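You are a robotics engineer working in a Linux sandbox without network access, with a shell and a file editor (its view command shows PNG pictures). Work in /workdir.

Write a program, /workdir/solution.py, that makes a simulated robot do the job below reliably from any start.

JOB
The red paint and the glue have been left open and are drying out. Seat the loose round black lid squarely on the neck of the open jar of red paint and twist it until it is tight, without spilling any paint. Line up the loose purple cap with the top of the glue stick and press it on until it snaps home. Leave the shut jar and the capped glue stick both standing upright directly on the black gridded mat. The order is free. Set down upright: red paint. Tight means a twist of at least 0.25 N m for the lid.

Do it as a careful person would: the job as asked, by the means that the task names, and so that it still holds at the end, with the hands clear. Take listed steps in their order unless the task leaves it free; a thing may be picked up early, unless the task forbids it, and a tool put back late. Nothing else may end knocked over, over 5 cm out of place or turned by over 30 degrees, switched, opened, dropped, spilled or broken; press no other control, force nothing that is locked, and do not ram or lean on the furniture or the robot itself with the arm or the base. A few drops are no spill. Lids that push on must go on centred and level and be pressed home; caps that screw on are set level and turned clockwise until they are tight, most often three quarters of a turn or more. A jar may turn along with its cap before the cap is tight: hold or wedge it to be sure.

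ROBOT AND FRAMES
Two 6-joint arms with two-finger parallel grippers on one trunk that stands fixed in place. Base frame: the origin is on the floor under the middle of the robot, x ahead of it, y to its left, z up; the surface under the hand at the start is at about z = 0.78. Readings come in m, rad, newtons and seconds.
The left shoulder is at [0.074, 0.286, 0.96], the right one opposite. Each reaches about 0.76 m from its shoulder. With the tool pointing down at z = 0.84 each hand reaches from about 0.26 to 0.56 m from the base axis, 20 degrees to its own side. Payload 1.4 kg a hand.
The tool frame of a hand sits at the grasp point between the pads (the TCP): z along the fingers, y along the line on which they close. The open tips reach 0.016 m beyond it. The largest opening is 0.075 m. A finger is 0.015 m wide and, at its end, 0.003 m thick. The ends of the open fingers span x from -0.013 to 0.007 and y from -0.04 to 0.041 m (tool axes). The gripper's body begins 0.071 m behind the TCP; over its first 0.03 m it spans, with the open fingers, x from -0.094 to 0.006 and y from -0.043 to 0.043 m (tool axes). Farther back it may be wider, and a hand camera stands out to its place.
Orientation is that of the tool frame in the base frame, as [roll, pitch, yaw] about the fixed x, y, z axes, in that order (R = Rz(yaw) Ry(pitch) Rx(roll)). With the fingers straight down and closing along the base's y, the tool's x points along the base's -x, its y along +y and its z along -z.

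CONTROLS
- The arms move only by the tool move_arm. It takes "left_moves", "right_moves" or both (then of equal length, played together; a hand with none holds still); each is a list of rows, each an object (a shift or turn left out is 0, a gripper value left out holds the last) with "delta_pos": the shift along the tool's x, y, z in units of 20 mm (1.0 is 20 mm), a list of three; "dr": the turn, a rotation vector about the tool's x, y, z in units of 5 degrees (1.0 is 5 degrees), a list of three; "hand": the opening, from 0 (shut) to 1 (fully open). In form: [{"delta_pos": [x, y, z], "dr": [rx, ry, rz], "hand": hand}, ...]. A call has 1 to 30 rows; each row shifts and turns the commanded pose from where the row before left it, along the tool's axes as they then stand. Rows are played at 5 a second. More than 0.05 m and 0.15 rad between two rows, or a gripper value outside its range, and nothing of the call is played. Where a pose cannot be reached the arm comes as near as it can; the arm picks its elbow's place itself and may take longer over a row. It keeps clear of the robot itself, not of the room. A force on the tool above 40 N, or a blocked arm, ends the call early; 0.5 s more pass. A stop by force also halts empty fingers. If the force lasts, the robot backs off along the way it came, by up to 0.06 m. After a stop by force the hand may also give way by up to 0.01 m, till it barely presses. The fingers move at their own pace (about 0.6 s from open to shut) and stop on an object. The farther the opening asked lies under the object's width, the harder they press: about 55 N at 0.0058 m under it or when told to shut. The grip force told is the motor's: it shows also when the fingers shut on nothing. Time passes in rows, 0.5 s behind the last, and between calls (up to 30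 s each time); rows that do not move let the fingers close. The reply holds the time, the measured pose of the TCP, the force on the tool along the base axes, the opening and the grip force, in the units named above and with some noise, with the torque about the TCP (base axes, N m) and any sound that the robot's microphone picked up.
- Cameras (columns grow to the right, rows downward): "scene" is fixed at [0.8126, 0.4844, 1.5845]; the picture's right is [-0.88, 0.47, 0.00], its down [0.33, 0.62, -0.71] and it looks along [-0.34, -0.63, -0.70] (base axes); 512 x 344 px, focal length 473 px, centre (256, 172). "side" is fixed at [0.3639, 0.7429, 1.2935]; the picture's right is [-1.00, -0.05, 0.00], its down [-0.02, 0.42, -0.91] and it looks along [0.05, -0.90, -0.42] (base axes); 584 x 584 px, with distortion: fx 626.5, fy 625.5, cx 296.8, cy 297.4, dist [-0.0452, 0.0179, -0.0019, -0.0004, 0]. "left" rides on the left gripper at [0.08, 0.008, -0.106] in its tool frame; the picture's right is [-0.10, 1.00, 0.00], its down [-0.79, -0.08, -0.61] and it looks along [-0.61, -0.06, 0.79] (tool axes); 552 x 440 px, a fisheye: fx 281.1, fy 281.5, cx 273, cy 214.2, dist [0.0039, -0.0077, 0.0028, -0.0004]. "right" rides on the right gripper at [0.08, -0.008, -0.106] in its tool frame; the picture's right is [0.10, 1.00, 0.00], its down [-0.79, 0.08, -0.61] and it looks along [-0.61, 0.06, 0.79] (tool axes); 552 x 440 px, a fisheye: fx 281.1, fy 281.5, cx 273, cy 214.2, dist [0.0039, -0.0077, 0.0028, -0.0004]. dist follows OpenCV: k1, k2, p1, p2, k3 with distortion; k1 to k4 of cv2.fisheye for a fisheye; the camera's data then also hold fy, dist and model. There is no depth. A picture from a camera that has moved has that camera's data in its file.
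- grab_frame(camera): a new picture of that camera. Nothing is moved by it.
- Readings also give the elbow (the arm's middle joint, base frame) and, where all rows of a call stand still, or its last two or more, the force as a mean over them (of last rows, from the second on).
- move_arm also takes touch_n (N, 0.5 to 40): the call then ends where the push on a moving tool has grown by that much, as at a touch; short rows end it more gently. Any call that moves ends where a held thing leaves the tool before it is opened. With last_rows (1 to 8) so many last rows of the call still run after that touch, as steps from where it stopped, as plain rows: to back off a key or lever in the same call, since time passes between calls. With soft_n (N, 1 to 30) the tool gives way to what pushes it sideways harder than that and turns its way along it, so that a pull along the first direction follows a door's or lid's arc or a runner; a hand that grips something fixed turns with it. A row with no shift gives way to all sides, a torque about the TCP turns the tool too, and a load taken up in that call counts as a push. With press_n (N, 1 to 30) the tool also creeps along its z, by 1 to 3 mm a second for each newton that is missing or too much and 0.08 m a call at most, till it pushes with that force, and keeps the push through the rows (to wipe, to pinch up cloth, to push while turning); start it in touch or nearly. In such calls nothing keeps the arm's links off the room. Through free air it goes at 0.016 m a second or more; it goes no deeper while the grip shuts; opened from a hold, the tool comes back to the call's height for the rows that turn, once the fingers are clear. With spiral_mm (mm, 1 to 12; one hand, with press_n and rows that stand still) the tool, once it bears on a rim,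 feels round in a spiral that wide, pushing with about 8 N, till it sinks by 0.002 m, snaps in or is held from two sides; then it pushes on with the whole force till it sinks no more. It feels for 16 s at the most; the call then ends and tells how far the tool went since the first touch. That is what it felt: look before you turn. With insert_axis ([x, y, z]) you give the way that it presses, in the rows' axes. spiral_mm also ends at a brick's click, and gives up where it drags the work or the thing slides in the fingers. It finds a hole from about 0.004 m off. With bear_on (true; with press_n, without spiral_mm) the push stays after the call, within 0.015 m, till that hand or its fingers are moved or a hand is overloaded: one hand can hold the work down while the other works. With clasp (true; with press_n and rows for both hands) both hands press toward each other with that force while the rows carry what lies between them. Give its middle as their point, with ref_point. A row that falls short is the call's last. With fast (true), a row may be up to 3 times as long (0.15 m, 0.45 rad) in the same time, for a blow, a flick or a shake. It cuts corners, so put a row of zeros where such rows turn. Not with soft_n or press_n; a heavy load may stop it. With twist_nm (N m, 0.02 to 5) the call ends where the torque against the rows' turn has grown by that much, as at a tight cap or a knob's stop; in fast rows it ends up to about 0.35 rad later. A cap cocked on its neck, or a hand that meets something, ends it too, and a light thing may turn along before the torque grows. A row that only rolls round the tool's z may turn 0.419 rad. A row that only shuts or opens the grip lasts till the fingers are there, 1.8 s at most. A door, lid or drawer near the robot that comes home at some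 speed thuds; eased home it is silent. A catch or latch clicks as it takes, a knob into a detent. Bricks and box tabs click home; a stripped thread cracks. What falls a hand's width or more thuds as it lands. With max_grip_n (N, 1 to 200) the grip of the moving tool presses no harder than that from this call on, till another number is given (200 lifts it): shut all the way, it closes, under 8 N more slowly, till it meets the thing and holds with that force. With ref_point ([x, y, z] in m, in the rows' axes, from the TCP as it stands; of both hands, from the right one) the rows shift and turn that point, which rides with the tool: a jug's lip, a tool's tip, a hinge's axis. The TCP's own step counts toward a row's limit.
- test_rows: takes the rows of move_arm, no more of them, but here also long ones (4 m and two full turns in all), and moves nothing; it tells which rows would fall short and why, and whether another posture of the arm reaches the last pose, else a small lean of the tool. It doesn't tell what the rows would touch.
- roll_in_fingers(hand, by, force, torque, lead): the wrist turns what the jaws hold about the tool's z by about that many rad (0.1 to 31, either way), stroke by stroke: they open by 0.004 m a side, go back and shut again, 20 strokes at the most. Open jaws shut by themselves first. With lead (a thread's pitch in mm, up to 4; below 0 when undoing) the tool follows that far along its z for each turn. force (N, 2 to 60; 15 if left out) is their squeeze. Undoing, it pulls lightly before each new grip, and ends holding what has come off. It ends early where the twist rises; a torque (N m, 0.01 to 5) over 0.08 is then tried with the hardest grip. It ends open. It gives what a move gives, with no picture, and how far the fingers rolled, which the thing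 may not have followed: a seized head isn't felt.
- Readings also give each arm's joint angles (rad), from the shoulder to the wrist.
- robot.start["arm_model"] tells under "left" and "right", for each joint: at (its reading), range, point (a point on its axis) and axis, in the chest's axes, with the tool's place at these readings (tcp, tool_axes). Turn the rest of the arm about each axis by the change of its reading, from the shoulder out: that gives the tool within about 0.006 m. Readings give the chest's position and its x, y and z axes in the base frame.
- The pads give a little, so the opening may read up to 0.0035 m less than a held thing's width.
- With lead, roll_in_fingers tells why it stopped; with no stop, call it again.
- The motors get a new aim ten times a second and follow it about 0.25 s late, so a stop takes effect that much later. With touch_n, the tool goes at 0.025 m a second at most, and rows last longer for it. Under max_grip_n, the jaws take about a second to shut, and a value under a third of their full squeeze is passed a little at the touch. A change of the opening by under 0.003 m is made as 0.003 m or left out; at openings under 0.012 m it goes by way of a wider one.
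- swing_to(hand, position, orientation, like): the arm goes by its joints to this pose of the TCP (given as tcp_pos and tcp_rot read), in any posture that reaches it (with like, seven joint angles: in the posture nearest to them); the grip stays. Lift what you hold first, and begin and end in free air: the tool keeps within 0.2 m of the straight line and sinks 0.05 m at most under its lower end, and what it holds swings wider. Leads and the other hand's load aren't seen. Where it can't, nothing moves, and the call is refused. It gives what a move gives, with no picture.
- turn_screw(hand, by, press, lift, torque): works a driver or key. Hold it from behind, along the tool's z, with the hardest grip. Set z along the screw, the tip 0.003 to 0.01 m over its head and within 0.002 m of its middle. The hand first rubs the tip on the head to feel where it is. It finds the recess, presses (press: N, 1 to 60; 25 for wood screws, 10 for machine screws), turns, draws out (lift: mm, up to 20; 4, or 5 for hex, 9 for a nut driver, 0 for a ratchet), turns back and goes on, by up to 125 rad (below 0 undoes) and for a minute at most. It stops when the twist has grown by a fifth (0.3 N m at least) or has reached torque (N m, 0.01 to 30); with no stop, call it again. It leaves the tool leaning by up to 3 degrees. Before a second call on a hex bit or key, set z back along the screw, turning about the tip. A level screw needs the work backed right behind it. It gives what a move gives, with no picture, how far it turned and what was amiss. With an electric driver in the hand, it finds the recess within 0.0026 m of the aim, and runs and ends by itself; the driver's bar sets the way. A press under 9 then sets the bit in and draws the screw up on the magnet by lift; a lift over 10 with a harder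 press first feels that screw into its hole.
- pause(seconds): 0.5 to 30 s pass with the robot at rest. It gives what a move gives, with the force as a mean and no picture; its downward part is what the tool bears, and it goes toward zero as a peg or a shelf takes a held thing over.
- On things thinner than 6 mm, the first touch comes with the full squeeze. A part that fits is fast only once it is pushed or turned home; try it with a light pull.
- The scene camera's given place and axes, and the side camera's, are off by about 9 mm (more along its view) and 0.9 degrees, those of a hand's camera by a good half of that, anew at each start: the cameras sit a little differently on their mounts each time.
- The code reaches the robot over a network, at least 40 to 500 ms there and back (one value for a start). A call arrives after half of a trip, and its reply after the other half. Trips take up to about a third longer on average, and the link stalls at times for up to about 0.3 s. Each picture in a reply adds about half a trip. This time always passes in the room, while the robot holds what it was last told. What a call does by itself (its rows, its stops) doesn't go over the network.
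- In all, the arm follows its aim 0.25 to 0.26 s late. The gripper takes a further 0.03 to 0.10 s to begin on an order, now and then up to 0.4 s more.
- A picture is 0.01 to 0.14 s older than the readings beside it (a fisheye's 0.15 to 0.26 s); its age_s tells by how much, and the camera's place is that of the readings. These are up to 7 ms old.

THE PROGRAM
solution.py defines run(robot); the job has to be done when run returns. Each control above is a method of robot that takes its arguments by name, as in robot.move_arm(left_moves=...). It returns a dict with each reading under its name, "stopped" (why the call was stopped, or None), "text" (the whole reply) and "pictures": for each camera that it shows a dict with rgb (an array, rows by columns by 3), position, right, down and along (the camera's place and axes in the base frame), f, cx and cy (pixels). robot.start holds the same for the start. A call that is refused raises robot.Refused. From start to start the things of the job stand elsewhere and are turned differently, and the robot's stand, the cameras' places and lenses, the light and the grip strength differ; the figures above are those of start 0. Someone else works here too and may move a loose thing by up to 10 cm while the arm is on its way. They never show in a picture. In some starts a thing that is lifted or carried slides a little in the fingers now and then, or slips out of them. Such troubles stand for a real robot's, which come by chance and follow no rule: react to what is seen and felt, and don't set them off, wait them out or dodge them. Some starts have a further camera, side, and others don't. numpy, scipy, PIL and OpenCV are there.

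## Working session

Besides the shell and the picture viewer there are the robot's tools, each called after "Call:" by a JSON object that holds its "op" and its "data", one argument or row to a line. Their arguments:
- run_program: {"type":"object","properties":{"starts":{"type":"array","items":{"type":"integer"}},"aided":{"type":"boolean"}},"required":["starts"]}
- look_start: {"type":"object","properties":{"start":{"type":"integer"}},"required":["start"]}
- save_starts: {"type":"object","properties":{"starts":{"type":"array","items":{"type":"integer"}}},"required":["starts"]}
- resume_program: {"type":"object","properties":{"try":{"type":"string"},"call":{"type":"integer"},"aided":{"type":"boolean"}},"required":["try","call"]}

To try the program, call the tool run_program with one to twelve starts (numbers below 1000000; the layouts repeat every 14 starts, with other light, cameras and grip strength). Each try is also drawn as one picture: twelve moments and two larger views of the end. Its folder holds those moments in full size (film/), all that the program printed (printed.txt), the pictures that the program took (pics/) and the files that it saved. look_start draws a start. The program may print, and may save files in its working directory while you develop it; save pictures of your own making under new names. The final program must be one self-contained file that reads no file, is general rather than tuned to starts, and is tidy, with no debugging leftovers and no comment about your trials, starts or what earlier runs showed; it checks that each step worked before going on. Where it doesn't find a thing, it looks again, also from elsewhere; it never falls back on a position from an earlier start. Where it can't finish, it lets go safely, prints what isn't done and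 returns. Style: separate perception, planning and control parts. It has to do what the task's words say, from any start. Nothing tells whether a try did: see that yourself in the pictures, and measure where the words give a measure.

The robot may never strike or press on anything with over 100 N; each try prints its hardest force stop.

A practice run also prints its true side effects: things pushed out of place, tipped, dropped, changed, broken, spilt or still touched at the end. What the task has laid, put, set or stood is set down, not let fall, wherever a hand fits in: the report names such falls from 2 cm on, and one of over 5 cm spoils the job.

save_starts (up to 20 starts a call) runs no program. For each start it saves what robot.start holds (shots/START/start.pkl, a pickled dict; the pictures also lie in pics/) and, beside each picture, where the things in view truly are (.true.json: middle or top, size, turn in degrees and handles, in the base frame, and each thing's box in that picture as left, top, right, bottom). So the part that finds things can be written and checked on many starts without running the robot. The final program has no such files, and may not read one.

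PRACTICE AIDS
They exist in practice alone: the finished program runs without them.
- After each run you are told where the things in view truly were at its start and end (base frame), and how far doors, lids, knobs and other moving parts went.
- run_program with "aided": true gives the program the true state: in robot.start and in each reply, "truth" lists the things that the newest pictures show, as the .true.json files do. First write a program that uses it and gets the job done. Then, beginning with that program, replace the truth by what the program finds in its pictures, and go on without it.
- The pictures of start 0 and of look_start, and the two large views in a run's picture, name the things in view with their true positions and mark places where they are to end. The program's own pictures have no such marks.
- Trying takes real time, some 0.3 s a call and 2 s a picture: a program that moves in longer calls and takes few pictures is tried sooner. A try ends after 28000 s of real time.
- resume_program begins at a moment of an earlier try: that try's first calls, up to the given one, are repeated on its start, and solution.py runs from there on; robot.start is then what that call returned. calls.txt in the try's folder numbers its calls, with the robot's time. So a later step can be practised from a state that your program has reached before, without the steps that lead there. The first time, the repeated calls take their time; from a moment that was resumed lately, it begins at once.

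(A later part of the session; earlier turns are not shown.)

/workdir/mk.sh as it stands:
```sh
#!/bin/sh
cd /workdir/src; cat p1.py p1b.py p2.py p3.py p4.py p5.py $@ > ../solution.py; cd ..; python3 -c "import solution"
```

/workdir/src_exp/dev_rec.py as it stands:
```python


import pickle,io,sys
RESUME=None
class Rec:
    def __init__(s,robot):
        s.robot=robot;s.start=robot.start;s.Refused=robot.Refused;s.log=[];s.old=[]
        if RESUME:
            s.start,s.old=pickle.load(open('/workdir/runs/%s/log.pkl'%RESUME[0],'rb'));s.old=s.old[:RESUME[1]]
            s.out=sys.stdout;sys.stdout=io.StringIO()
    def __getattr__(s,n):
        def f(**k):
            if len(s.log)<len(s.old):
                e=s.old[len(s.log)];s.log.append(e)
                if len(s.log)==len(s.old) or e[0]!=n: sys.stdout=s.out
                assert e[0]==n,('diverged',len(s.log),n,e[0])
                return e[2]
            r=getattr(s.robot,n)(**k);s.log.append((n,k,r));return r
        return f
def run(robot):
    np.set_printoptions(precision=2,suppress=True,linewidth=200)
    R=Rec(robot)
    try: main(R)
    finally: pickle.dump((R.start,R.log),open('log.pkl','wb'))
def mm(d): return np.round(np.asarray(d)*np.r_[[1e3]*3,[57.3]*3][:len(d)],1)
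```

Call:
{"op": "run_program", "data": {
  "starts": [55,56,57,58,59,60,61,62,63,64,65,66],
  "aided": false
}}

```text
start 55: the program ran to its end; ended at 471 s after 243 calls; force stops 0; side effects: none; picture: runs/031_start55/film.png
truly, at the start (base frame, m): brick red paint jar middle [0.413, -0.018, 0.809], turned 45.0 degrees; glass craft mat top [0.695, -0.05, 0.786], turned -90.0 degrees; glue stick middle [0.421, -0.136, 0.82], turned 106.0 degrees; glue stick cap middle [0.43, -0.2, 0.793], turned -90.0 degrees; lid middle [0.43, 0.15, 0.786], turned -90.0 degrees; brown crayon twist knob middle [0.547, -0.194, 0.794], turned to 1260.0 degrees (shut 0.0, open 1260.0); brown crayon middle [0.579, -0.154, 0.794], turned -129.0 degrees; brown crayon stick middle [0.613, -0.112, 0.794], slid to 0.028 (shut 0.0, open 0.028); wet paste panel middle [0.57, -0.375, 0.782], turned -96.0 degrees; glazed brick panel middle [0.575, 0.28, 0.782], turned -85.0 degrees; brown crayon cap middle [0.68, -0.24, 0.806], turned -90.0 degrees
truly, at the end (base frame, m): brick red paint jar middle [0.58, 0.119, 0.815], turned 15.0 degrees; glass craft mat top [0.695, -0.05, 0.786], turned -90.0 degrees; glue stick middle [0.59, -0.25, 0.826], turned 87.0 degrees; blank grey board middle [0.565, 0.43, 0.781], turned -93.0 degrees; wet paste panel middle [0.57, -0.375, 0.782], turned -96.0 degrees; glue stick cap middle [0.59, -0.25, 0.862], turned -39.0 degrees; paste spreader middle [0.575, 0.55, 0.784], turned -12.0 degrees; glazed brick panel middle [0.575, 0.28, 0.782], turned -85.0 degrees; heat tool switch middle [0.645, -0.591, 0.84], slid to -0.0 (shut 0.0, open 0.014); brown crayon twist knob middle [0.547, -0.194, 0.794], turned to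 1260.0 degrees (shut 0.0, open 1260.0); blank grey board middle [0.655, 0.435, 0.781], turned -86.0 degrees; heat tool middle [0.649, -0.574, 0.807], turned -102.0 degrees; lid middle [0.58, 0.119, 0.841], turned -50.0 degrees; backing board middle [0.67, 0.295, 0.781], turned -94.0 degrees; brown crayon middle [0.579, -0.154, 0.794], turned -129.0 degrees; brown crayon cap middle [0.68, -0.24, 0.806], turned -90.0 degrees
truly, parts that move: brown crayon twist knob turns from 0 (shut) to 1260 (open) degrees: 1260 at the start, 1260 to 1260 on the way, 1260 at the end; brown crayon stick slides from 0 (shut) to 28 (open) mm: 28 at the start, 28 to 28 on the way, 28 at the end; heat tool switch slides from 0 (shut) to 14 (open) mm: -0 at the start, -0 to -0 on the way, -0 at the end; white crayon twist knob turns from 0 (shut) to 1260 (open) degrees: 630 at the start, 630 to 630 on the way, 630 at the end; black crayon twist knob turns from 0 (shut) to 1260 (open) degrees: 630 at the start, 630 to 630 on the way, 630 at the end
Done: jar and glue stick are shut and stand on the mat.

start 56: the program ran to its end; ended at 387 s after 211 calls; force stops 0; side effects: none; picture: runs/031_start56/film.png
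truly, at the start (base frame, m): brick red paint jar middle [0.373, -0.089, 0.809], turned 8.0 degrees; glass craft mat top [0.695, -0.1, 0.786], turned -90.0 degrees; glue stick middle [0.354, -0.172, 0.82], turned 173.0 degrees; glue stick cap middle [0.43, -0.25, 0.793], turned -90.0 degrees; lid middle [0.43, 0.1, 0.786], turned -90.0 degrees; brown crayon twist knob middle [0.547, -0.244, 0.794], turned to 1260.0 degrees (shut 0.0, open 1260.0); brown crayon middle [0.579, -0.204, 0.794], turned -129.0 degrees; brown crayon stick middle [0.613, -0.162, 0.794], slid to 0.028 (shut 0.0, open 0.028); wet paste panel middle [0.57, -0.425, 0.782], turned -96.0 degrees; brown crayon cap middle [0.68, -0.29, 0.806], turned -90.0 degrees; glazed brick panel middle [0.575, 0.23, 0.782], turned -85.0 degrees
truly, at the end (base frame, m): brick red paint jar middle [0.589, 0.081, 0.815], turned -17.0 degrees; glass craft mat top [0.695, -0.1, 0.786], turned -90.0 degrees; glue stick middle [0.564, -0.116, 0.826], turned 170.0 degrees; wet paste panel middle [0.57, -0.425, 0.782], turned -96.0 degrees; blank grey board middle [0.565, 0.38, 0.781], turned -93.0 degrees; paste spreader middle [0.575, 0.5, 0.784], turned -12.0 degrees; brown crayon twist knob middle [0.547, -0.244, 0.794], turned to 1260.0 degrees (shut 0.0, open 1260.0); glazed brick panel middle [0.575, 0.23, 0.782], turned -85.0 degrees; brown crayon middle [0.579, -0.204, 0.794], turned -129.0 degrees; blank grey board middle [0.655, 0.385, 0.781], turned -86.0 degrees; glue stick cap middle [0.564, -0.116, 0.862], turned -77.0 degrees; brown crayon cap middle [0.68, -0.29, 0.806], turned -90.0 degrees; heat tool middle [0.649, -0.624, 0.807], turned -102.0 degrees; brown crayon stick middle [0.613, -0.162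, 0.794], slid to 0.028 (shut 0.0, open 0.028); backing board middle [0.67, 0.245, 0.781], turned -94.0 degrees; press crank middle [0.765, 0.557, 0.92], turned to 0.0 degrees (shut -10.0, open 739.0)
truly, parts that move: brown crayon twist knob turns from 0 (shut) to 1260 (open) degrees: 1260 at the start, 1260 to 1260 on the way, 1260 at the end; brown crayon stick slides from 0 (shut) to 28 (open) mm: 28 at the start, 28 to 28 on the way, 28 at the end; heat tool switch slides from 0 (shut) to 14 (open) mm: -0 at the start, -0 to -0 on the way, -0 at the end; white crayon twist knob turns from 0 (shut) to 1260 (open) degrees: 630 at the start, 630 to 630 on the way, 630 at the end; press crank turns from -10 (shut) to 739 (open) degrees: 0 at the start, 0 to 0 on the way, 0 at the end; black crayon twist knob turns from 0 (shut) to 1260 (open) degrees: 630 at the start, 630 to 630 on the way, 630 at the end
Done: jar and glue stick are shut and stand on the mat.

start 57: the program ran to its end; ended at 424 s after 235 calls; force stops 0; side effects: none; picture: runs/031_start57/film.png
truly, at the start (base frame, m): brick red paint jar middle [0.403, -0.006, 0.809], turned 116.0 degrees; glass craft mat top [0.645, -0.05, 0.786], turned -90.0 degrees; glue stick middle [0.426, -0.149, 0.82], turned -133.0 degrees; glue stick cap middle [0.38, -0.2, 0.793], turned -90.0 degrees; lid middle [0.38, 0.15, 0.786], turned -90.0 degrees; brown crayon twist knob middle [0.497, -0.194, 0.794], turned to 1260.0 degrees (shut 0.0, open 1260.0); brown crayon middle [0.529, -0.154, 0.794], turned -129.0 degrees; brown crayon stick middle [0.563, -0.112, 0.794], slid to 0.028 (shut 0.0, open 0.028); wet paste panel middle [0.52, -0.375, 0.782], turned -96.0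 degrees; brown crayon cap middle [0.63, -0.24, 0.806], turned -90.0 degrees; glazed brick panel middle [0.525, 0.28, 0.782], turned -85.0 degrees; glass craft mat middle [0.645, -0.05, 0.783], turned -90.0 degrees; ruined brick wall panel middle [0.663, -0.095, 0.79], turned -104.0 degrees
truly, at the end (base frame, m): brick red paint jar middle [0.534, 0.114, 0.815], turned 80.0 degrees; glass craft mat top [0.645, -0.05, 0.786], turned -90.0 degrees; glue stick middle [0.514, -0.077, 0.826], turned -128.0 degrees; blank grey board middle [0.515, 0.43, 0.781], turned -93.0 degrees; wet paste panel middle [0.52, -0.375, 0.782], turned -96.0 degrees; glazed brick panel middle [0.525, 0.28, 0.782], turned -85.0 degrees; heat tool switch middle [0.595, -0.591, 0.84], slid to -0.0 (shut 0.0, open 0.014); brown crayon twist knob middle [0.497, -0.194, 0.794], turned to 1260.0 degrees (shut 0.0, open 1260.0); blank grey board middle [0.605, 0.435, 0.781], turned -86.0 degrees; heat tool middle [0.599, -0.574, 0.807], turned -102.0 degrees; backing board middle [0.62, 0.295, 0.781], turned -94.0 degrees; brown crayon cap middle [0.63, -0.24, 0.806], turned -90.0 degrees; brown crayon middle [0.529, -0.154, 0.794], turned -129.0 degrees; lid middle [0.534, 0.114, 0.841], turned -52.0 degrees; glue stick cap middle [0.514, -0.077, 0.862], turned -110.0 degrees; press crank middle [0.715, 0.607, 0.92], turned to 0.0 degrees (shut -10.0, open 739.0)
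truly, parts that move: brown crayon twist knob turns from 0 (shut) to 1260 (open) degrees: 1260 at the start, 1260 to 1260 on the way, 1260 at the end; brown crayon stick slides from 0 (shut) to 28 (open) mm: 28 at the start, 28 to 28 on the way, 28 at the end; heat tool switch slides from 0 (shut) to 14 (open) mm: -0 at the start, -0 to -0 on the way, -0 at the end; white crayon twist knob turns from 0 (shut) to 1260 (open) degrees: 630 at the start, 630 to 630 on the way, 630 at the end; press crank turns from -10 (shut) to 739 (open) degrees: 0 at the start, 0 to 0 on the way, 0 at the end; black crayon twist knob turns from 0 (shut) to 1260 (open) degrees: 630 at the start, 630 to 630 on the way, 630 at the end
Done: jar and glue stick are shut and stand on the mat.

start 58: the program ran to its end; ended at 671 s after 383 calls; force stops 0; side effects: none; picture: runs/031_start58/film.png
truly, at the start (base frame, m): brick red paint jar middle [0.353, 0.047, 0.809], turned -171.0 degrees; glass craft mat top [0.695, -0.05, 0.786], turned -90.0 degrees; glue stick middle [0.423, -0.16, 0.82], turned 68.0 degrees; glue stick cap middle [0.43, -0.2, 0.793], turned -90.0 degrees; lid middle [0.43, 0.15, 0.786], turned -90.0 degrees; brown crayon twist knob middle [0.547, -0.194, 0.794], turned to 1260.0 degrees (shut 0.0, open 1260.0); brown crayon middle [0.579, -0.154, 0.794], turned -129.0 degrees; brown crayon stick middle [0.613, -0.112, 0.794], slid to 0.028 (shut 0.0, open 0.028); glazed brick panel middle [0.575, 0.28, 0.782], turned -85.0 degrees; wet paste panel middle [0.57, -0.375, 0.782], turned -96.0 degrees; brown crayon cap middle [0.68, -0.24, 0.806], turned -90.0 degrees
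truly, at the end (base frame, m): brick red paint jar middle [0.585, 0.134, 0.815], turned 158.0 degrees; glass craft mat top [0.695, -0.05, 0.786], turned -90.0 degrees; glue stick middle [0.564, -0.253, 0.826], turned 38.0 degrees; glue stick cap middle [0.564, -0.253, 0.862], turned 156.0 degrees; blank grey board middle [0.565, 0.43, 0.781], turned -93.0 degrees; wet paste panel middle [0.57, -0.375, 0.782], turned -96.0 degrees; paste spreader middle [0.575, 0.55, 0.784], turned -12.0 degrees; glazed brick panel middle [0.575, 0.28, 0.782], turned -85.0 degrees; brown crayon twist knob middle [0.547, -0.194, 0.794], turned to 1260.0 degrees (shut 0.0, open 1260.0); heat tool switch middle [0.645, -0.591, 0.84], slid to -0.0 (shut 0.0, open 0.014); blank grey board middle [0.655, 0.435, 0.781], turned -86.0 degrees; heat tool middle [0.649, -0.574, 0.807], turned -102.0 degrees; lid middle [0.585, 0.134, 0.841], turned -49.0 degrees; backing board middle [0.67, 0.295, 0.781], turned -94.0 degrees; brown crayon middle [0.579, -0.154, 0.794], turned -129.0 degrees; brown crayon cap middle [0.68, -0.24, 0.806], turned -90.0 degrees
truly, parts that move: brown crayon twist knob turns from 0 (shut) to 1260 (open) degrees: 1260 at the start, 1260 to 1260 on the way, 1260 at the end; brown crayon stick slides from 0 (shut) to 28 (open) mm: 28 at the start, 28 to 28 on the way, 28 at the end; heat tool switch slides from 0 (shut) to 14 (open) mm: -0 at the start, -0 to -0 on the way, -0 at the end; white crayon twist knob turns from 0 (shut) to 1260 (open) degrees: 630 at the start, 630 to 630 on the way, 630 at the end; black crayon twist knob turns from 0 (shut) to 1260 (open) degrees: 630 at the start, 630 to 630 on the way, 630 at the end
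Setback: the cap does not go onto the glue stick.
Done: jar and glue stick are shut and stand on the mat.

start 59: the program ran to its end; ended at 370 s after 207 calls; force stops 0; side effects: none; picture: runs/031_start59/film.png
truly, at the start (base frame, m): brick red paint jar middle [0.337, -0.041, 0.809], turned -170.0 degrees; glass craft mat top [0.645, -0.05, 0.786], turned -90.0 degrees; glue stick middle [0.375, -0.126, 0.82], turned 72.0 degrees; glue stick cap middle [0.38, -0.2, 0.793], turned -90.0 degrees; lid middle [0.38, 0.15, 0.786], turned -90.0 degrees; brown crayon twist knob middle [0.497, -0.194, 0.794], turned to 1260.0 degrees (shut 0.0, open 1260.0); brown crayon middle [0.529, -0.154, 0.794], turned -129.0 degrees; brown crayon stick middle [0.563, -0.112, 0.794], slid to 0.028 (shut 0.0, open 0.028); wet paste panel middle [0.52, -0.375, 0.782], turned -96.0 degrees; glazed brick panel middle [0.525, 0.28, 0.782], turned -85.0 degrees; brown crayon cap middle [0.63, -0.24, 0.806], turned -90.0 degrees
truly, at the end (base frame, m): brick red paint jar middle [0.532, 0.134, 0.815], turned 167.0 degrees; glass craft mat top [0.645, -0.05, 0.786], turned -90.0 degrees; glue stick middle [0.533, -0.253, 0.826], turned 50.0 degrees; glue stick cap middle [0.533, -0.253, 0.862], turned -57.0 degrees; blank grey board middle [0.515, 0.43, 0.781], turned -93.0 degrees; wet paste panel middle [0.52, -0.375, 0.782], turned -96.0 degrees; paste spreader middle [0.525, 0.55, 0.784], turned -12.0 degrees; glazed brick panel middle [0.525, 0.28, 0.782], turned -85.0 degrees; heat tool switch middle [0.595, -0.591, 0.84], slid to -0.0 (shut 0.0, open 0.014); blank grey board middle [0.605, 0.435, 0.781], turned -86.0 degrees; brown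 crayon twist knob middle [0.497, -0.194, 0.794], turned to 1260.0 degrees (shut 0.0, open 1260.0); heat tool middle [0.599, -0.574, 0.807], turned -102.0 degrees; backing board middle [0.62, 0.295, 0.781], turned -94.0 degrees; lid middle [0.532, 0.134, 0.842], turned -47.0 degrees; brown crayon middle [0.529, -0.154, 0.794], turned -129.0 degrees; brown crayon cap middle [0.63, -0.24, 0.806], turned -90.0 degrees
truly, parts that move: brown crayon twist knob turns from 0 (shut) to 1260 (open) degrees: 1260 at the start, 1260 to 1260 on the way, 1260 at the end; brown crayon stick slides from 0 (shut) to 28 (open) mm: 28 at the start, 28 to 28 on the way, 28 at the end; heat tool switch slides from 0 (shut) to 14 (open) mm: -0 at the start, -0 to -0 on the way, -0 at the end; press crank turns from -10 (shut) to 739 (open) degrees: 0 at the start, 0 to 0 on the way, 0 at the end; white crayon twist knob turns from 0 (shut) to 1260 (open) degrees: 630 at the start, 630 to 630 on the way, 630 at the end; black crayon twist knob turns from 0 (shut) to 1260 (open) degrees: 630 at the start, 630 to 630 on the way, 630 at the end
Done: jar and glue stick are shut and stand on the mat.

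start 60: the program ran to its end; ended at 375 s after 211 calls; force stops 0; side effects: none; picture: runs/031_start60/film.png
truly, at the start (base frame, m): brick red paint jar middle [0.471, -0.02, 0.809], turned -17.0 degrees; glass craft mat top [0.695, -0.05, 0.786], turned -90.0 degrees; glue stick middle [0.382, 0.002, 0.82], turned 47.0 degrees; glue stick cap middle [0.43, -0.2, 0.793], turned -90.0 degrees; lid middle [0.43, 0.15, 0.786], turned -90.0 degrees; brown crayon twist knob middle [0.547, -0.194, 0.794], turned to 1260.0 degrees (shut 0.0, open 1260.0); brown crayon middle [0.579, -0.154, 0.794], turned -129.0 degrees; brown crayon stick middle [0.613, -0.112, 0.794], slid to 0.028 (shut 0.0, open 0.028); wet paste panel middle [0.57, -0.375, 0.782], turned -96.0 degrees; glazed brick panel middle [0.575, 0.28, 0.782], turned -85.0 degrees
truly, at the end (base frame, m): brick red paint jar middle [0.582, 0.025, 0.815], turned -64.0 degrees; glass craft mat top [0.695, -0.05, 0.786], turned -90.0 degrees; glue stick middle [0.572, 0.135, 0.826], turned 72.0 degrees; blank grey board middle [0.565, 0.43, 0.781], turned -93.0 degrees; wet paste panel middle [0.57, -0.375, 0.782], turned -96.0 degrees; glazed brick panel middle [0.575, 0.28, 0.782], turned -85.0 degrees; heat tool switch middle [0.645, -0.591, 0.84], slid to -0.0 (shut 0.0, open 0.014); brown crayon twist knob middle [0.547, -0.194, 0.794], turned to 1260.0 degrees (shut 0.0, open 1260.0); blank grey board middle [0.655, 0.435, 0.781], turned -86.0 degrees; glue stick cap middle [0.572, 0.135, 0.862], turned -37.0 degrees; heat tool middle [0.649, -0.574, 0.807], turned -102.0 degrees; backing board middle [0.67, 0.295, 0.781], turned -94.0 degrees; brown crayon middle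 [0.579, -0.154, 0.794], turned -129.0 degrees; brown crayon cap middle [0.68, -0.24, 0.806], turned -90.0 degrees
truly, parts that move: brown crayon twist knob turns from 0 (shut) to 1260 (open) degrees: 1260 at the start, 1260 to 1260 on the way, 1260 at the end; brown crayon stick slides from 0 (shut) to 28 (open) mm: 28 at the start, 28 to 28 on the way, 28 at the end; heat tool switch slides from 0 (shut) to 14 (open) mm: -0 at the start, -0 to -0 on the way, -0 at the end; white crayon twist knob turns from 0 (shut) to 1260 (open) degrees: 630 at the start, 630 to 630 on the way, 630 at the end; black crayon twist knob turns from 0 (shut) to 1260 (open) degrees: 630 at the start, 630 to 630 on the way, 630 at the end
Done: jar and glue stick are shut and stand on the mat.

start 61: the program ran to its end; ended at 377 s after 206 calls; force stops 0; side effects: none; picture: runs/031_start61/film.png
truly, at the start (base frame, m): brick red paint jar middle [0.426, 0.023, 0.809], turned -143.0 degrees; glass craft mat top [0.695, -0.1, 0.786], turned -90.0 degrees; glue stick middle [0.364, -0.158, 0.82], turned -145.0 degrees; glue stick cap middle [0.43, -0.25, 0.793], turned -90.0 degrees; lid middle [0.43, 0.1, 0.786], turned -90.0 degrees; brown crayon twist knob middle [0.547, -0.244, 0.794], turned to 1260.0 degrees (shut 0.0, open 1260.0); brown crayon middle [0.579, -0.204, 0.794], turned -129.0 degrees; brown crayon stick middle [0.613, -0.162, 0.794], slid to 0.028 (shut 0.0, open 0.028); glazed brick panel middle [0.575, 0.23, 0.782], turned -85.0 degrees; wet paste panel middle [0.57, -0.425, 0.782], turned -96.0 degrees
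truly, at the end (base frame, m): brick red paint jar middle [0.584, 0.084, 0.815], turned 178.0 degrees; glass craft mat top [0.695, -0.1, 0.786], turned -90.0 degrees; glue stick middle [0.564, -0.305, 0.826], turned -170.0 degrees; glue stick cap middle [0.564, -0.305, 0.862], turned -98.0 degrees; wet paste panel middle [0.57, -0.425, 0.782], turned -96.0 degrees; blank grey board middle [0.565, 0.38, 0.781], turned -93.0 degrees; paste spreader middle [0.575, 0.5, 0.784], turned -12.0 degrees; brown crayon twist knob middle [0.547, -0.244, 0.794], turned to 1260.0 degrees (shut 0.0, open 1260.0); brown crayon middle [0.579, -0.204, 0.794], turned -129.0 degrees; glazed brick panel middle [0.575, 0.23, 0.782], turned -85.0 degrees; blank grey board middle [0.655, 0.385, 0.781], turned -86.0 degrees; brown crayon cap middle [0.68, -0.29, 0.806], turned -90.0 degrees; heat tool switch middle [0.645, -0.641, 0.84], slid to -0.0 (shut 0.0, open 0.014); heat tool middle [0.649, -0.624, 0.807], turned -102.0 degrees; brown crayon stick middle [0.613, -0.162, 0.794], slid to 0.028 (shut 0.0, open 0.028); backing board middle [0.67, 0.245, 0.781], turned -94.0 degrees
truly, parts that move: brown crayon twist knob turns from 0 (shut) to 1260 (open) degrees: 1260 at the start, 1260 to 1260 on the way, 1260 at the end; brown crayon stick slides from 0 (shut) to 28 (open) mm: 28 at the start, 28 to 28 on the way, 28 at the end; heat tool switch slides from 0 (shut) to 14 (open) mm: -0 at the start, -0 to -0 on the way, -0 at the end; white crayon twist knob turns from 0 (shut) to 1260 (open) degrees: 630 at the start, 630 to 630 on the way, 630 at the end; black crayon twist knob turns from 0 (shut) to 1260 (open) degrees: 630 at the start, 630 to 630 on the way, 630 at the end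; press crank turns from -10 (shut) to 739 (open) degrees: 0 at the start, 0 to 0 on the way, 0 at the end
Done: jar and glue stick are shut and stand on the mat.

start 62: the program ran to its end; ended at 450 s after 210 calls; force stops 0; side effects: none; picture: runs/031_start62/film.png
truly, at the start (base frame, m): brick red paint jar middle [0.412, 0.118, 0.809], turned -66.0 degrees; glass craft mat top [0.745, 0.0, 0.786], turned -90.0 degrees; glue stick middle [0.451, 0.011, 0.82], turned 53.0 degrees; lid middle [0.48, 0.2, 0.786], turned -90.0 degrees; glue stick cap middle [0.48, -0.15, 0.793], turned -90.0 degrees; brown crayon twist knob middle [0.597, -0.144, 0.794], turned to 1260.0 degrees (shut 0.0, open 1260.0); brown crayon middle [0.629, -0.104, 0.794], turned -129.0 degrees; glazed brick panel middle [0.625, 0.33, 0.782], turned -85.0 degrees
truly, at the end (base frame, m): brick red paint jar middle [0.634, 0.024, 0.815], turned -118.0 degrees; glass craft mat top [0.745, 0.0, 0.786], turned -90.0 degrees; glue stick middle [0.614, 0.134, 0.826], turned 74.0 degrees; blank grey board middle [0.615, 0.48, 0.781], turned -93.0 degrees; glazed brick panel middle [0.625, 0.33, 0.782], turned -85.0 degrees; wet paste panel middle [0.62, -0.325, 0.782], turned -96.0 degrees; heat tool switch middle [0.695, -0.541, 0.84], slid to -0.0 (shut 0.0, open 0.014); paste spreader middle [0.625, 0.6, 0.784], turned -12.0 degrees; glue stick cap middle [0.614, 0.134, 0.862], turned -50.0 degrees; heat tool middle [0.699, -0.524, 0.807], turned -102.0 degrees; blank grey board middle [0.705, 0.485, 0.781], turned -86.0 degrees; brown crayon twist knob middle [0.597, -0.144, 0.794], turned to 1260.0 degrees (shut 0.0, open 1260.0)
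truly, parts that move: brown crayon twist knob turns from 0 (shut) to 1260 (open) degrees: 1260 at the start, 1260 to 1260 on the way, 1260 at the end; heat tool switch slides from 0 (shut) to 14 (open) mm: -0 at the start, -0 to -0 on the way, -0 at the end; brown crayon stick slides from 0 (shut) to 28 (open) mm: 28 at the start, 28 to 28 on the way, 28 at the end; white crayon twist knob turns from 0 (shut) to 1260 (open) degrees: 630 at the start, 630 to 630 on the way, 630 at the end
Done: jar and glue stick are shut and stand on the mat.

start 63: the program ran to its end; ended at 426 s after 225 calls; force stops 0; side effects: none; picture: runs/031_start63/film.png
truly, at the start (base frame, m): brick red paint jar middle [0.329, -0.081, 0.809], turned 20.0 degrees; glass craft mat top [0.645, -0.1, 0.786], turned -90.0 degrees; glue stick middle [0.406, -0.114, 0.82], turned 60.0 degrees; glue stick cap middle [0.38, -0.25, 0.793], turned -90.0 degrees; lid middle [0.38, 0.1, 0.786], turned -90.0 degrees; brown crayon twist knob middle [0.497, -0.244, 0.794], turned to 1260.0 degrees (shut 0.0, open 1260.0); brown crayon middle [0.529, -0.204, 0.794], turned -129.0 degrees; brown crayon stick middle [0.563, -0.162, 0.794], slid to 0.028 (shut 0.0, open 0.028); wet paste panel middle [0.52, -0.425, 0.782], turned -96.0 degrees; brown crayon cap middle [0.63, -0.29, 0.806], turned -90.0 degrees; glazed brick panel middle [0.525, 0.23, 0.782], turned -85.0 degrees; glass craft mat middle [0.645, -0.1, 0.783], turned -90.0 degrees; ruined brick wall panel middle [0.663, -0.145, 0.79], turned -104.0 degrees
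truly, at the end (base frame, m): brick red paint jar middle [0.537, 0.086, 0.815], turned 29.0 degrees; glass craft mat top [0.645, -0.1, 0.786], turned -90.0 degrees; glue stick middle [0.513, -0.112, 0.826], turned 54.0 degrees; wet paste panel middle [0.52, -0.425, 0.782], turned -96.0 degrees; blank grey board middle [0.515, 0.38, 0.781], turned -93.0 degrees; paste spreader middle [0.525, 0.5, 0.784], turned -12.0 degrees; brown crayon twist knob middle [0.497, -0.244, 0.794], turned to 1260.0 degrees (shut 0.0, open 1260.0); blank grey board middle [0.605, 0.385, 0.781], turned -86.0 degrees; glazed brick panel middle [0.525, 0.23, 0.782], turned -85.0 degrees; brown crayon middle [0.529, -0.204, 0.794], turned -129.0 degrees; heat tool switch middle [0.595, -0.641, 0.84], slid to -0.0 (shut 0.0, open 0.014); brown crayon cap middle [0.63, -0.29, 0.806], turned -90.0 degrees; glue stick cap middle [0.513, -0.112, 0.862], turned -73.0 degrees; heat tool middle [0.599, -0.624, 0.807], turned -102.0 degrees; press crank middle [0.715, 0.557, 0.92], turned to 0.0 degrees (shut -10.0, open 739.0); backing board middle [0.62, 0.245, 0.781], turned -94.0 degrees
truly, parts that move: brown crayon twist knob turns from 0 (shut) to 1260 (open) degrees: 1260 at the start, 1260 to 1260 on the way, 1260 at the end; brown crayon stick slides from 0 (shut) to 28 (open) mm: 28 at the start, 28 to 28 on the way, 28 at the end; heat tool switch slides from 0 (shut) to 14 (open) mm: -0 at the start, -0 to -0 on the way, -0 at the end; press crank turns from -10 (shut) to 739 (open) degrees: 0 at the start, 0 to 0 on the way, 0 at the end; white crayon twist knob turns from 0 (shut) to 1260 (open) degrees: 630 at the start, 630 to 630 on the way, 630 at the end; black crayon twist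 knob turns from 0 (shut) to 1260 (open) degrees: 630 at the start, 630 to 630 on the way, 630 at the end
Setback: the left arm stopped: stopped in row 15 (left hand): the held thing left the tool; the commanded pose is now the measured one.
Done: jar and glue stick are shut and stand on the mat.

start 64: the program ran to its end; ended at 376 s after 204 calls; force stops 0; side effects: none; picture: runs/031_start64/film.png
truly, at the start (base frame, m): brick red paint jar middle [0.357, 0.055, 0.809], turned -69.0 degrees; glass craft mat top [0.695, -0.05, 0.786], turned -90.0 degrees; glue stick middle [0.349, -0.133, 0.82], turned -13.0 degrees; glue stick cap middle [0.43, -0.2, 0.793], turned -90.0 degrees; lid middle [0.43, 0.15, 0.786], turned -90.0 degrees; brown crayon twist knob middle [0.547, -0.194, 0.794], turned to 1260.0 degrees (shut 0.0, open 1260.0); brown crayon middle [0.579, -0.154, 0.794], turned -129.0 degrees; brown crayon stick middle [0.613, -0.112, 0.794], slid to 0.028 (shut 0.0, open 0.028); wet paste panel middle [0.57, -0.375, 0.782], turned -96.0 degrees; glazed brick panel middle [0.575, 0.28, 0.782], turned -85.0 degrees
truly, at the end (base frame, m): brick red paint jar middle [0.58, 0.139, 0.815], turned -102.0 degrees; glass craft mat top [0.695, -0.05, 0.786], turned -90.0 degrees; glue stick middle [0.588, -0.249, 0.826], turned -38.0 degrees; blank grey board middle [0.565, 0.43, 0.781], turned -93.0 degrees; wet paste panel middle [0.57, -0.375, 0.782], turned -96.0 degrees; glue stick cap middle [0.588, -0.249, 0.862], turned -100.0 degrees; paste spreader middle [0.575, 0.55, 0.784], turned -12.0 degrees; glazed brick panel middle [0.575, 0.28, 0.782], turned -85.0 degrees; heat tool switch middle [0.645,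 -0.591, 0.84], slid to -0.0 (shut 0.0, open 0.014); brown crayon twist knob middle [0.547, -0.194, 0.794], turned to 1260.0 degrees (shut 0.0, open 1260.0); blank grey board middle [0.655, 0.435, 0.781], turned -86.0 degrees; heat tool middle [0.649, -0.574, 0.807], turned -102.0 degrees; lid middle [0.58, 0.139, 0.841], turned -50.0 degrees; backing board middle [0.67, 0.295, 0.781], turned -94.0 degrees; brown crayon middle [0.579, -0.154, 0.794], turned -129.0 degrees; brown crayon cap middle [0.68, -0.24, 0.806], turned -90.0 degrees
truly, parts that move: brown crayon twist knob turns from 0 (shut) to 1260 (open) degrees: 1260 at the start, 1260 to 1260 on the way, 1260 at the end; brown crayon stick slides from 0 (shut) to 28 (open) mm: 28 at the start, 28 to 28 on the way, 28 at the end; heat tool switch slides from 0 (shut) to 14 (open) mm: -0 at the start, -0 to -0 on the way, -0 at the end; white crayon twist knob turns from 0 (shut) to 1260 (open) degrees: 630 at the start, 630 to 630 on the way, 630 at the end; black crayon twist knob turns from 0 (shut) to 1260 (open) degrees: 630 at the start, 630 to 630 on the way, 630 at the end
Done: jar and glue stick are shut and stand on the mat.

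start 65: the program ran to its end; ended at 396 s after 212 calls; force stops 0; side effects: none; picture: runs/031_start65/film.png
truly, at the start (base frame, m): brick red paint jar middle [0.45, 0.078, 0.809], turned 96.0 degrees; glass craft mat top [0.695, -0.05, 0.786], turned -90.0 degrees; glue stick middle [0.473, -0.186, 0.82], turned -60.0 degrees; lid middle [0.43, 0.15, 0.786], turned -90.0 degrees; glue stick cap middle [0.43, -0.2, 0.793], turned -90.0 degrees; brown crayon twist knob middle [0.547, -0.194, 0.794], turned to 1260.0 degrees (shut 0.0, open 1260.0); brown crayon middle [0.579, -0.154, 0.794], turned -129.0 degrees; glazed brick panel middle [0.575, 0.28, 0.782], turned -85.0 degrees; brown crayon stick middle [0.613, -0.112, 0.794], slid to 0.028 (shut 0.0, open 0.028); wet paste panel middle [0.57, -0.375, 0.782], turned -96.0 degrees; brown crayon cap middle [0.68, -0.24, 0.806], turned -90.0 degrees
truly, at the end (base frame, m): brick red paint jar middle [0.59, 0.137, 0.815], turned 51.0 degrees; glass craft mat top [0.695, -0.05, 0.786], turned -90.0 degrees; glue stick middle [0.571, -0.251, 0.826], turned -70.0 degrees; glue stick cap middle [0.571, -0.251, 0.862], turned -100.0 degrees; blank grey board middle [0.565, 0.43, 0.781], turned -93.0 degrees; wet paste panel middle [0.57, -0.375, 0.782], turned -96.0 degrees; paste spreader middle [0.575, 0.55, 0.784], turned -12.0 degrees; glazed brick panel middle [0.575, 0.28, 0.782], turned -85.0 degrees; brown crayon twist knob middle [0.547, -0.194, 0.794], turned to 1260.0 degrees (shut 0.0, open 1260.0); heat tool switch middle [0.645, -0.591, 0.84], slid to -0.0 (shut 0.0, open 0.014); blank grey board middle [0.655, 0.435, 0.781], turned -86.0 degrees; heat tool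 middle [0.649, -0.574, 0.807], turned -102.0 degrees; lid middle [0.59, 0.137, 0.841], turned -8.0 degrees; backing board middle [0.67, 0.295, 0.781], turned -94.0 degrees; brown crayon middle [0.579, -0.154, 0.794], turned -129.0 degrees; brown crayon cap middle [0.68, -0.24, 0.806], turned -90.0 degrees
truly, parts that move: brown crayon twist knob turns from 0 (shut) to 1260 (open) degrees: 1260 at the start, 1260 to 1260 on the way, 1260 at the end; brown crayon stick slides from 0 (shut) to 28 (open) mm: 28 at the start, 28 to 28 on the way, 28 at the end; heat tool switch slides from 0 (shut) to 14 (open) mm: -0 at the start, -0 to -0 on the way, -0 at the end; white crayon twist knob turns from 0 (shut) to 1260 (open) degrees: 630 at the start, 630 to 630 on the way, 630 at the end; black crayon twist knob turns from 0 (shut) to 1260 (open) degrees: 630 at the start, 630 to 630 on the way, 630 at the end
Done: jar and glue stick are shut and stand on the mat.

start 66: the program ran to its end; ended at 364 s after 199 calls; force stops 0; side effects: none; picture: runs/031_start66/film.png
truly, at the start (base frame, m): brick red paint jar middle [0.439, -0.016, 0.809], turned -107.0 degrees; glass craft mat top [0.695, 0.0, 0.786], turned -90.0 degrees; glue stick middle [0.479, -0.13, 0.82], turned -132.0 degrees; lid middle [0.43, 0.2, 0.786], turned -90.0 degrees; glue stick cap middle [0.43, -0.15, 0.793], turned -90.0 degrees; brown crayon twist knob middle [0.547, -0.144, 0.794], turned to 1260.0 degrees (shut 0.0, open 1260.0); brown crayon middle [0.579, -0.104, 0.794], turned -129.0 degrees; glazed brick panel middle [0.575, 0.33, 0.782], turned -85.0 degrees; brown crayon stick middle [0.613, -0.062, 0.794], slid to 0.028 (shut 0.0, open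 0.028)
truly, at the end (base frame, m): brick red paint jar middle [0.585, 0.188, 0.815], turned -131.0 degrees; glass craft mat top [0.695, 0.0, 0.786], turned -90.0 degrees; glue stick middle [0.583, -0.198, 0.826], turned -143.0 degrees; blank grey board middle [0.565, 0.48, 0.781], turned -93.0 degrees; wet paste panel middle [0.57, -0.325, 0.782], turned -96.0 degrees; glazed brick panel middle [0.575, 0.33, 0.782], turned -85.0 degrees; glue stick cap middle [0.583, -0.198, 0.862], turned -101.0 degrees; heat tool switch middle [0.645, -0.541, 0.84], slid to -0.0 (shut 0.0, open 0.014); lid middle [0.585, 0.188, 0.842], turned -44.0 degrees; paste spreader middle [0.575, 0.6, 0.784], turned -12.0 degrees; heat tool middle [0.649, -0.524, 0.807], turned -102.0 degrees; blank grey board middle [0.655, 0.485, 0.781], turned -86.0 degrees; backing board middle [0.67, 0.345, 0.781], turned -94.0 degrees; brown crayon twist knob middle [0.547, -0.144, 0.794], turned to 1260.0 degrees (shut 0.0, open 1260.0)
truly, parts that move: brown crayon twist knob turns from 0 (shut) to 1260 (open) degrees: 1260 at the start, 1260 to 1260 on the way, 1260 at the end; brown crayon stick slides from 0 (shut) to 28 (open) mm: 28 at the start, 28 to 28 on the way, 28 at the end; heat tool switch slides from 0 (shut) to 14 (open) mm: -0 at the start, -0 to -0 on the way, -0 at the end; white crayon twist knob turns from 0 (shut) to 1260 (open) degrees: 630 at the start, 630 to 630 on the way, 630 at the end; black crayon twist knob turns from 0 (shut) to 1260 (open) degrees: 630 at the start, 630 to 630 on the way, 630 at the end
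Done: jar and glue stick are shut and stand on the mat.
```

```bash
cd /workdir && cmp solution.py runs/031_start55/solution.py && echo same && ls runs/031_start58 && ls runs/031_start58/pics | tail -4 && head -5 runs/031_start58/calls.txt && cat > dev/ends.py <<'E'
"""ends.py run : the last film moment of each try, cropped round the mat"""
import sys,glob,cv2,numpy as np
ims=[]
for d in sorted(glob.glob('/workdir/runs/%s_start*'%sys.argv[1]),key=lambda s:int(s.split('start')[1])):
    im=cv2.imread(sorted(glob.glob(d+'/film/*.png'))[-1]);h,w=im.shape[:2]
    im=cv2.resize(im[int(.3*h):,int(.05*w):int(.62*w)],(400,330),interpolation=cv2.INTER_CUBIC)
    cv2.putText(im,d.split('_')[-1],(5,20),0,.6,(0,255,255),2);ims.append(im)
while len(ims)%4: ims.append(ims[0]*0)
cv2.imwrite('/workdir/pics/ends.png',np.vstack([np.hstack(ims[i:i+4]) for i in range(0,len(ims),4)]))
E
python3 dev/ends.py 031
```

```text
same
calls.txt
film
film.png
pics
printed.txt
solution.py
423_left.json
423_left.png
428_right.json
428_right.png
1 3.1 s move_arm
2 3.3 s grab_frame
3 6.3 s move_arm
4 6.5 s grab_frame
5 10.4 s move_arm
```

View /workdir/pics/ends.png

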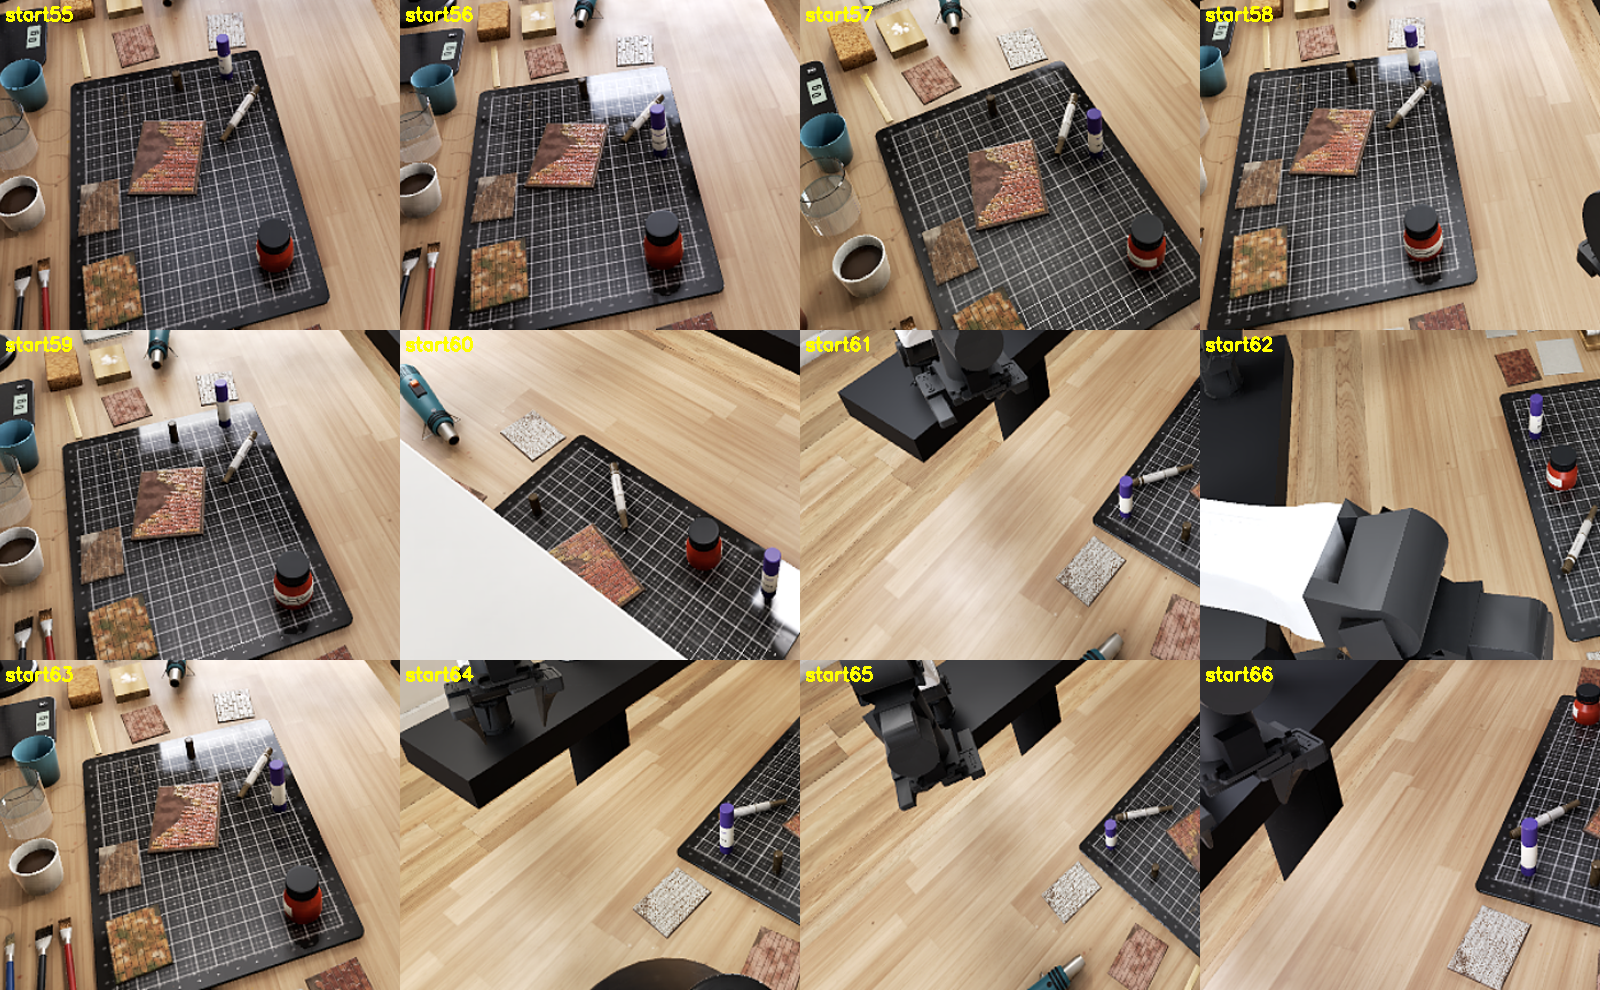

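```bash
cd /workdir && python3 - <<'E'
import glob,cv2,numpy as np
ims=[]
for s in (61,64,65):
    f=sorted(glob.glob('runs/031_start%d/pics/*_left.png'%s))[-1]
    im=cv2.imread(f);cv2.putText(im,str(s),(5,20),0,.6,(0,255,255),2);ims.append(im)
cv2.imwrite('pics/z.png',np.hstack(ims))
E
sed -i 's/^SHIFT=3/SHIFT=0/' src/dev_rec.py; cp solution.py dev/final_031.py; ./mk.sh dev_rec.py; cp solution.py dev/sol032.py
```

```text
(no output)
```

View /workdir/pics/z.png

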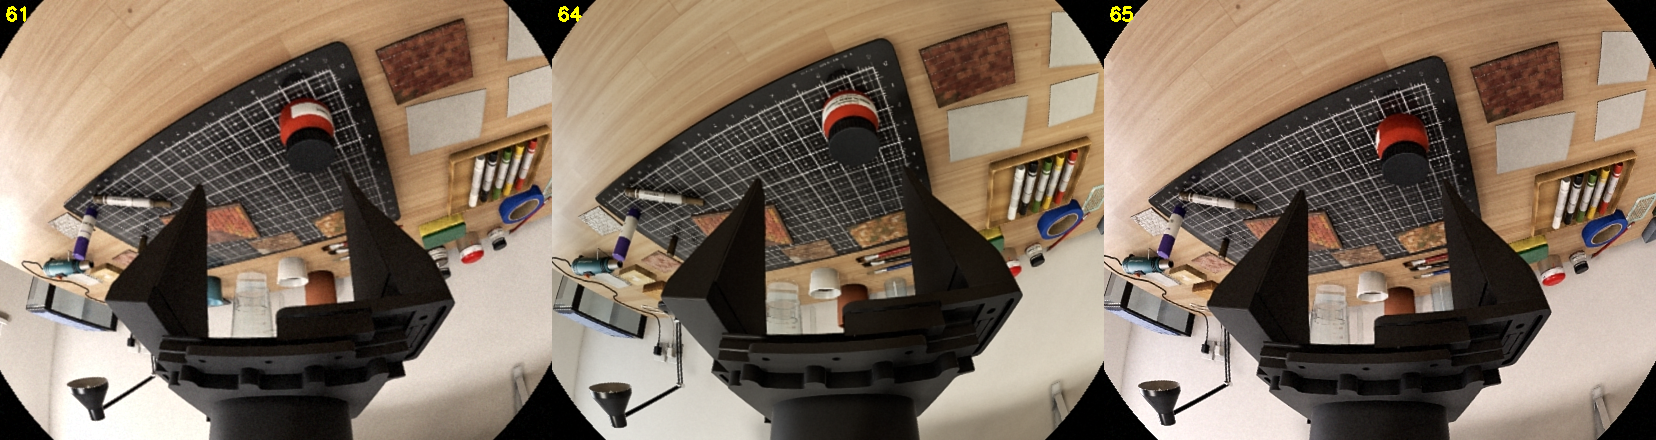

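Call:
{"op": "run_program", "data": {
  "starts": [58,63],
  "aided": true
}}

```text
start 58: the program ran to its end; ended at 701 s after 401 calls; force stops 0; side effects: none; picture: runs/032_start58/film.png
truly, at the start (base frame, m): brick red paint jar middle [0.353, 0.047, 0.809], turned -171.0 degrees; glass craft mat top [0.695, -0.05, 0.786], turned -90.0 degrees; glue stick middle [0.423, -0.16, 0.82], turned 68.0 degrees; glue stick cap middle [0.43, -0.2, 0.793], turned -90.0 degrees; lid middle [0.43, 0.15, 0.786], turned -90.0 degrees; brown crayon twist knob middle [0.547, -0.194, 0.794], turned to 1260.0 degrees (shut 0.0, open 1260.0); brown crayon middle [0.579, -0.154, 0.794], turned -129.0 degrees; brown crayon stick middle [0.613, -0.112, 0.794], slid to 0.028 (shut 0.0, open 0.028); glazed brick panel middle [0.575, 0.28, 0.782], turned -85.0 degrees; wet paste panel middle [0.57, -0.375, 0.782], turned -96.0 degrees; brown crayon cap middle [0.68, -0.24, 0.806], turned -90.0 degrees
truly, at the end (base frame, m): brick red paint jar middle [0.585, 0.135, 0.815], turned 161.0 degrees; glass craft mat top [0.695, -0.05, 0.786], turned -90.0 degrees; glue stick middle [0.565, -0.254, 0.826], turned 67.0 degrees; glue stick cap middle [0.565, -0.254, 0.862], turned -129.0 degrees; blank grey board middle [0.565, 0.43, 0.781], turned -93.0 degrees; wet paste panel middle [0.57, -0.375, 0.782], turned -96.0 degrees; glazed brick panel middle [0.575, 0.28, 0.782], turned -85.0 degrees; paste spreader middle [0.575, 0.55, 0.784], turned -12.0 degrees; brown crayon twist knob middle [0.547, -0.194, 0.794], turned to 1260.0 degrees (shut 0.0, open 1260.0); heat tool switch middle [0.645, -0.591, 0.84], slid to -0.0 (shut 0.0, open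 0.014); blank grey board middle [0.655, 0.435, 0.781], turned -86.0 degrees; heat tool middle [0.649, -0.574, 0.807], turned -102.0 degrees; lid middle [0.585, 0.135, 0.841], turned -46.0 degrees; backing board middle [0.67, 0.295, 0.781], turned -94.0 degrees; brown crayon middle [0.579, -0.154, 0.794], turned -129.0 degrees; brown crayon cap middle [0.68, -0.24, 0.806], turned -90.0 degrees
truly, parts that move: brown crayon twist knob turns from 0 (shut) to 1260 (open) degrees: 1260 at the start, 1260 to 1260 on the way, 1260 at the end; brown crayon stick slides from 0 (shut) to 28 (open) mm: 28 at the start, 28 to 28 on the way, 28 at the end; heat tool switch slides from 0 (shut) to 14 (open) mm: -0 at the start, -0 to -0 on the way, -0 at the end; white crayon twist knob turns from 0 (shut) to 1260 (open) degrees: 630 at the start, 630 to 630 on the way, 630 at the end; black crayon twist knob turns from 0 (shut) to 1260 (open) degrees: 630 at the start, 630 to 630 on the way, 630 at the end
Setback: the cap does not go onto the glue stick.
Done: jar and glue stick are shut and stand on the mat.

start 63: the program ran to its end; ended at 382 s after 208 calls; force stops 0; side effects: none; picture: runs/032_start63/film.png
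truly, at the start (base frame, m): brick red paint jar middle [0.329, -0.081, 0.809], turned 20.0 degrees; glass craft mat top [0.645, -0.1, 0.786], turned -90.0 degrees; glue stick middle [0.406, -0.114, 0.82], turned 60.0 degrees; glue stick cap middle [0.38, -0.25, 0.793], turned -90.0 degrees; lid middle [0.38, 0.1, 0.786], turned -90.0 degrees; brown crayon twist knob middle [0.497, -0.244, 0.794], turned to 1260.0 degrees (shut 0.0, open 1260.0); brown crayon middle [0.529, -0.204, 0.794], turned -129.0 degrees; brown crayon stick middle [0.563, -0.162, 0.794], slid to 0.028 (shut 0.0, open 0.028); wet paste panel middle [0.52, -0.425, 0.782], turned -96.0 degrees; brown crayon cap middle [0.63, -0.29, 0.806], turned -90.0 degrees; glazed brick panel middle [0.525, 0.23, 0.782], turned -85.0 degrees; glass craft mat middle [0.645, -0.1, 0.783], turned -90.0 degrees; ruined brick wall panel middle [0.663, -0.145, 0.79], turned -104.0 degrees
truly, at the end (base frame, m): brick red paint jar middle [0.538, 0.086, 0.815], turned -3.0 degrees; glass craft mat top [0.645, -0.1, 0.786], turned -90.0 degrees; glue stick middle [0.513, -0.113, 0.826], turned 54.0 degrees; wet paste panel middle [0.52, -0.425, 0.782], turned -96.0 degrees; blank grey board middle [0.515, 0.38, 0.781], turned -93.0 degrees; paste spreader middle [0.525, 0.5, 0.784], turned -12.0 degrees; brown crayon twist knob middle [0.497, -0.244, 0.794], turned to 1260.0 degrees (shut 0.0, open 1260.0); blank grey board middle [0.605, 0.385, 0.781], turned -86.0 degrees; glazed brick panel middle [0.525, 0.23, 0.782], turned -85.0 degrees; brown crayon middle [0.529, -0.204, 0.794], turned -129.0 degrees; heat tool switch middle [0.595, -0.641, 0.84], slid to -0.0 (shut 0.0, open 0.014); brown crayon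 cap middle [0.63, -0.29, 0.806], turned -90.0 degrees; glue stick cap middle [0.513, -0.113, 0.862], turned -75.0 degrees; heat tool middle [0.599, -0.624, 0.807], turned -102.0 degrees; press crank middle [0.715, 0.557, 0.92], turned to 0.0 degrees (shut -10.0, open 739.0); backing board middle [0.62, 0.245, 0.781], turned -94.0 degrees
truly, parts that move: brown crayon twist knob turns from 0 (shut) to 1260 (open) degrees: 1260 at the start, 1260 to 1260 on the way, 1260 at the end; brown crayon stick slides from 0 (shut) to 28 (open) mm: 28 at the start, 28 to 28 on the way, 28 at the end; heat tool switch slides from 0 (shut) to 14 (open) mm: -0 at the start, -0 to -0 on the way, -0 at the end; press crank turns from -10 (shut) to 739 (open) degrees: 0 at the start, 0 to 0 on the way, 0 at the end; white crayon twist knob turns from 0 (shut) to 1260 (open) degrees: 630 at the start, 630 to 630 on the way, 630 at the end; black crayon twist knob turns from 0 (shut) to 1260 (open) degrees: 630 at the start, 630 to 630 on the way, 630 at the end
Done: jar and glue stick are shut and stand on the mat.
```

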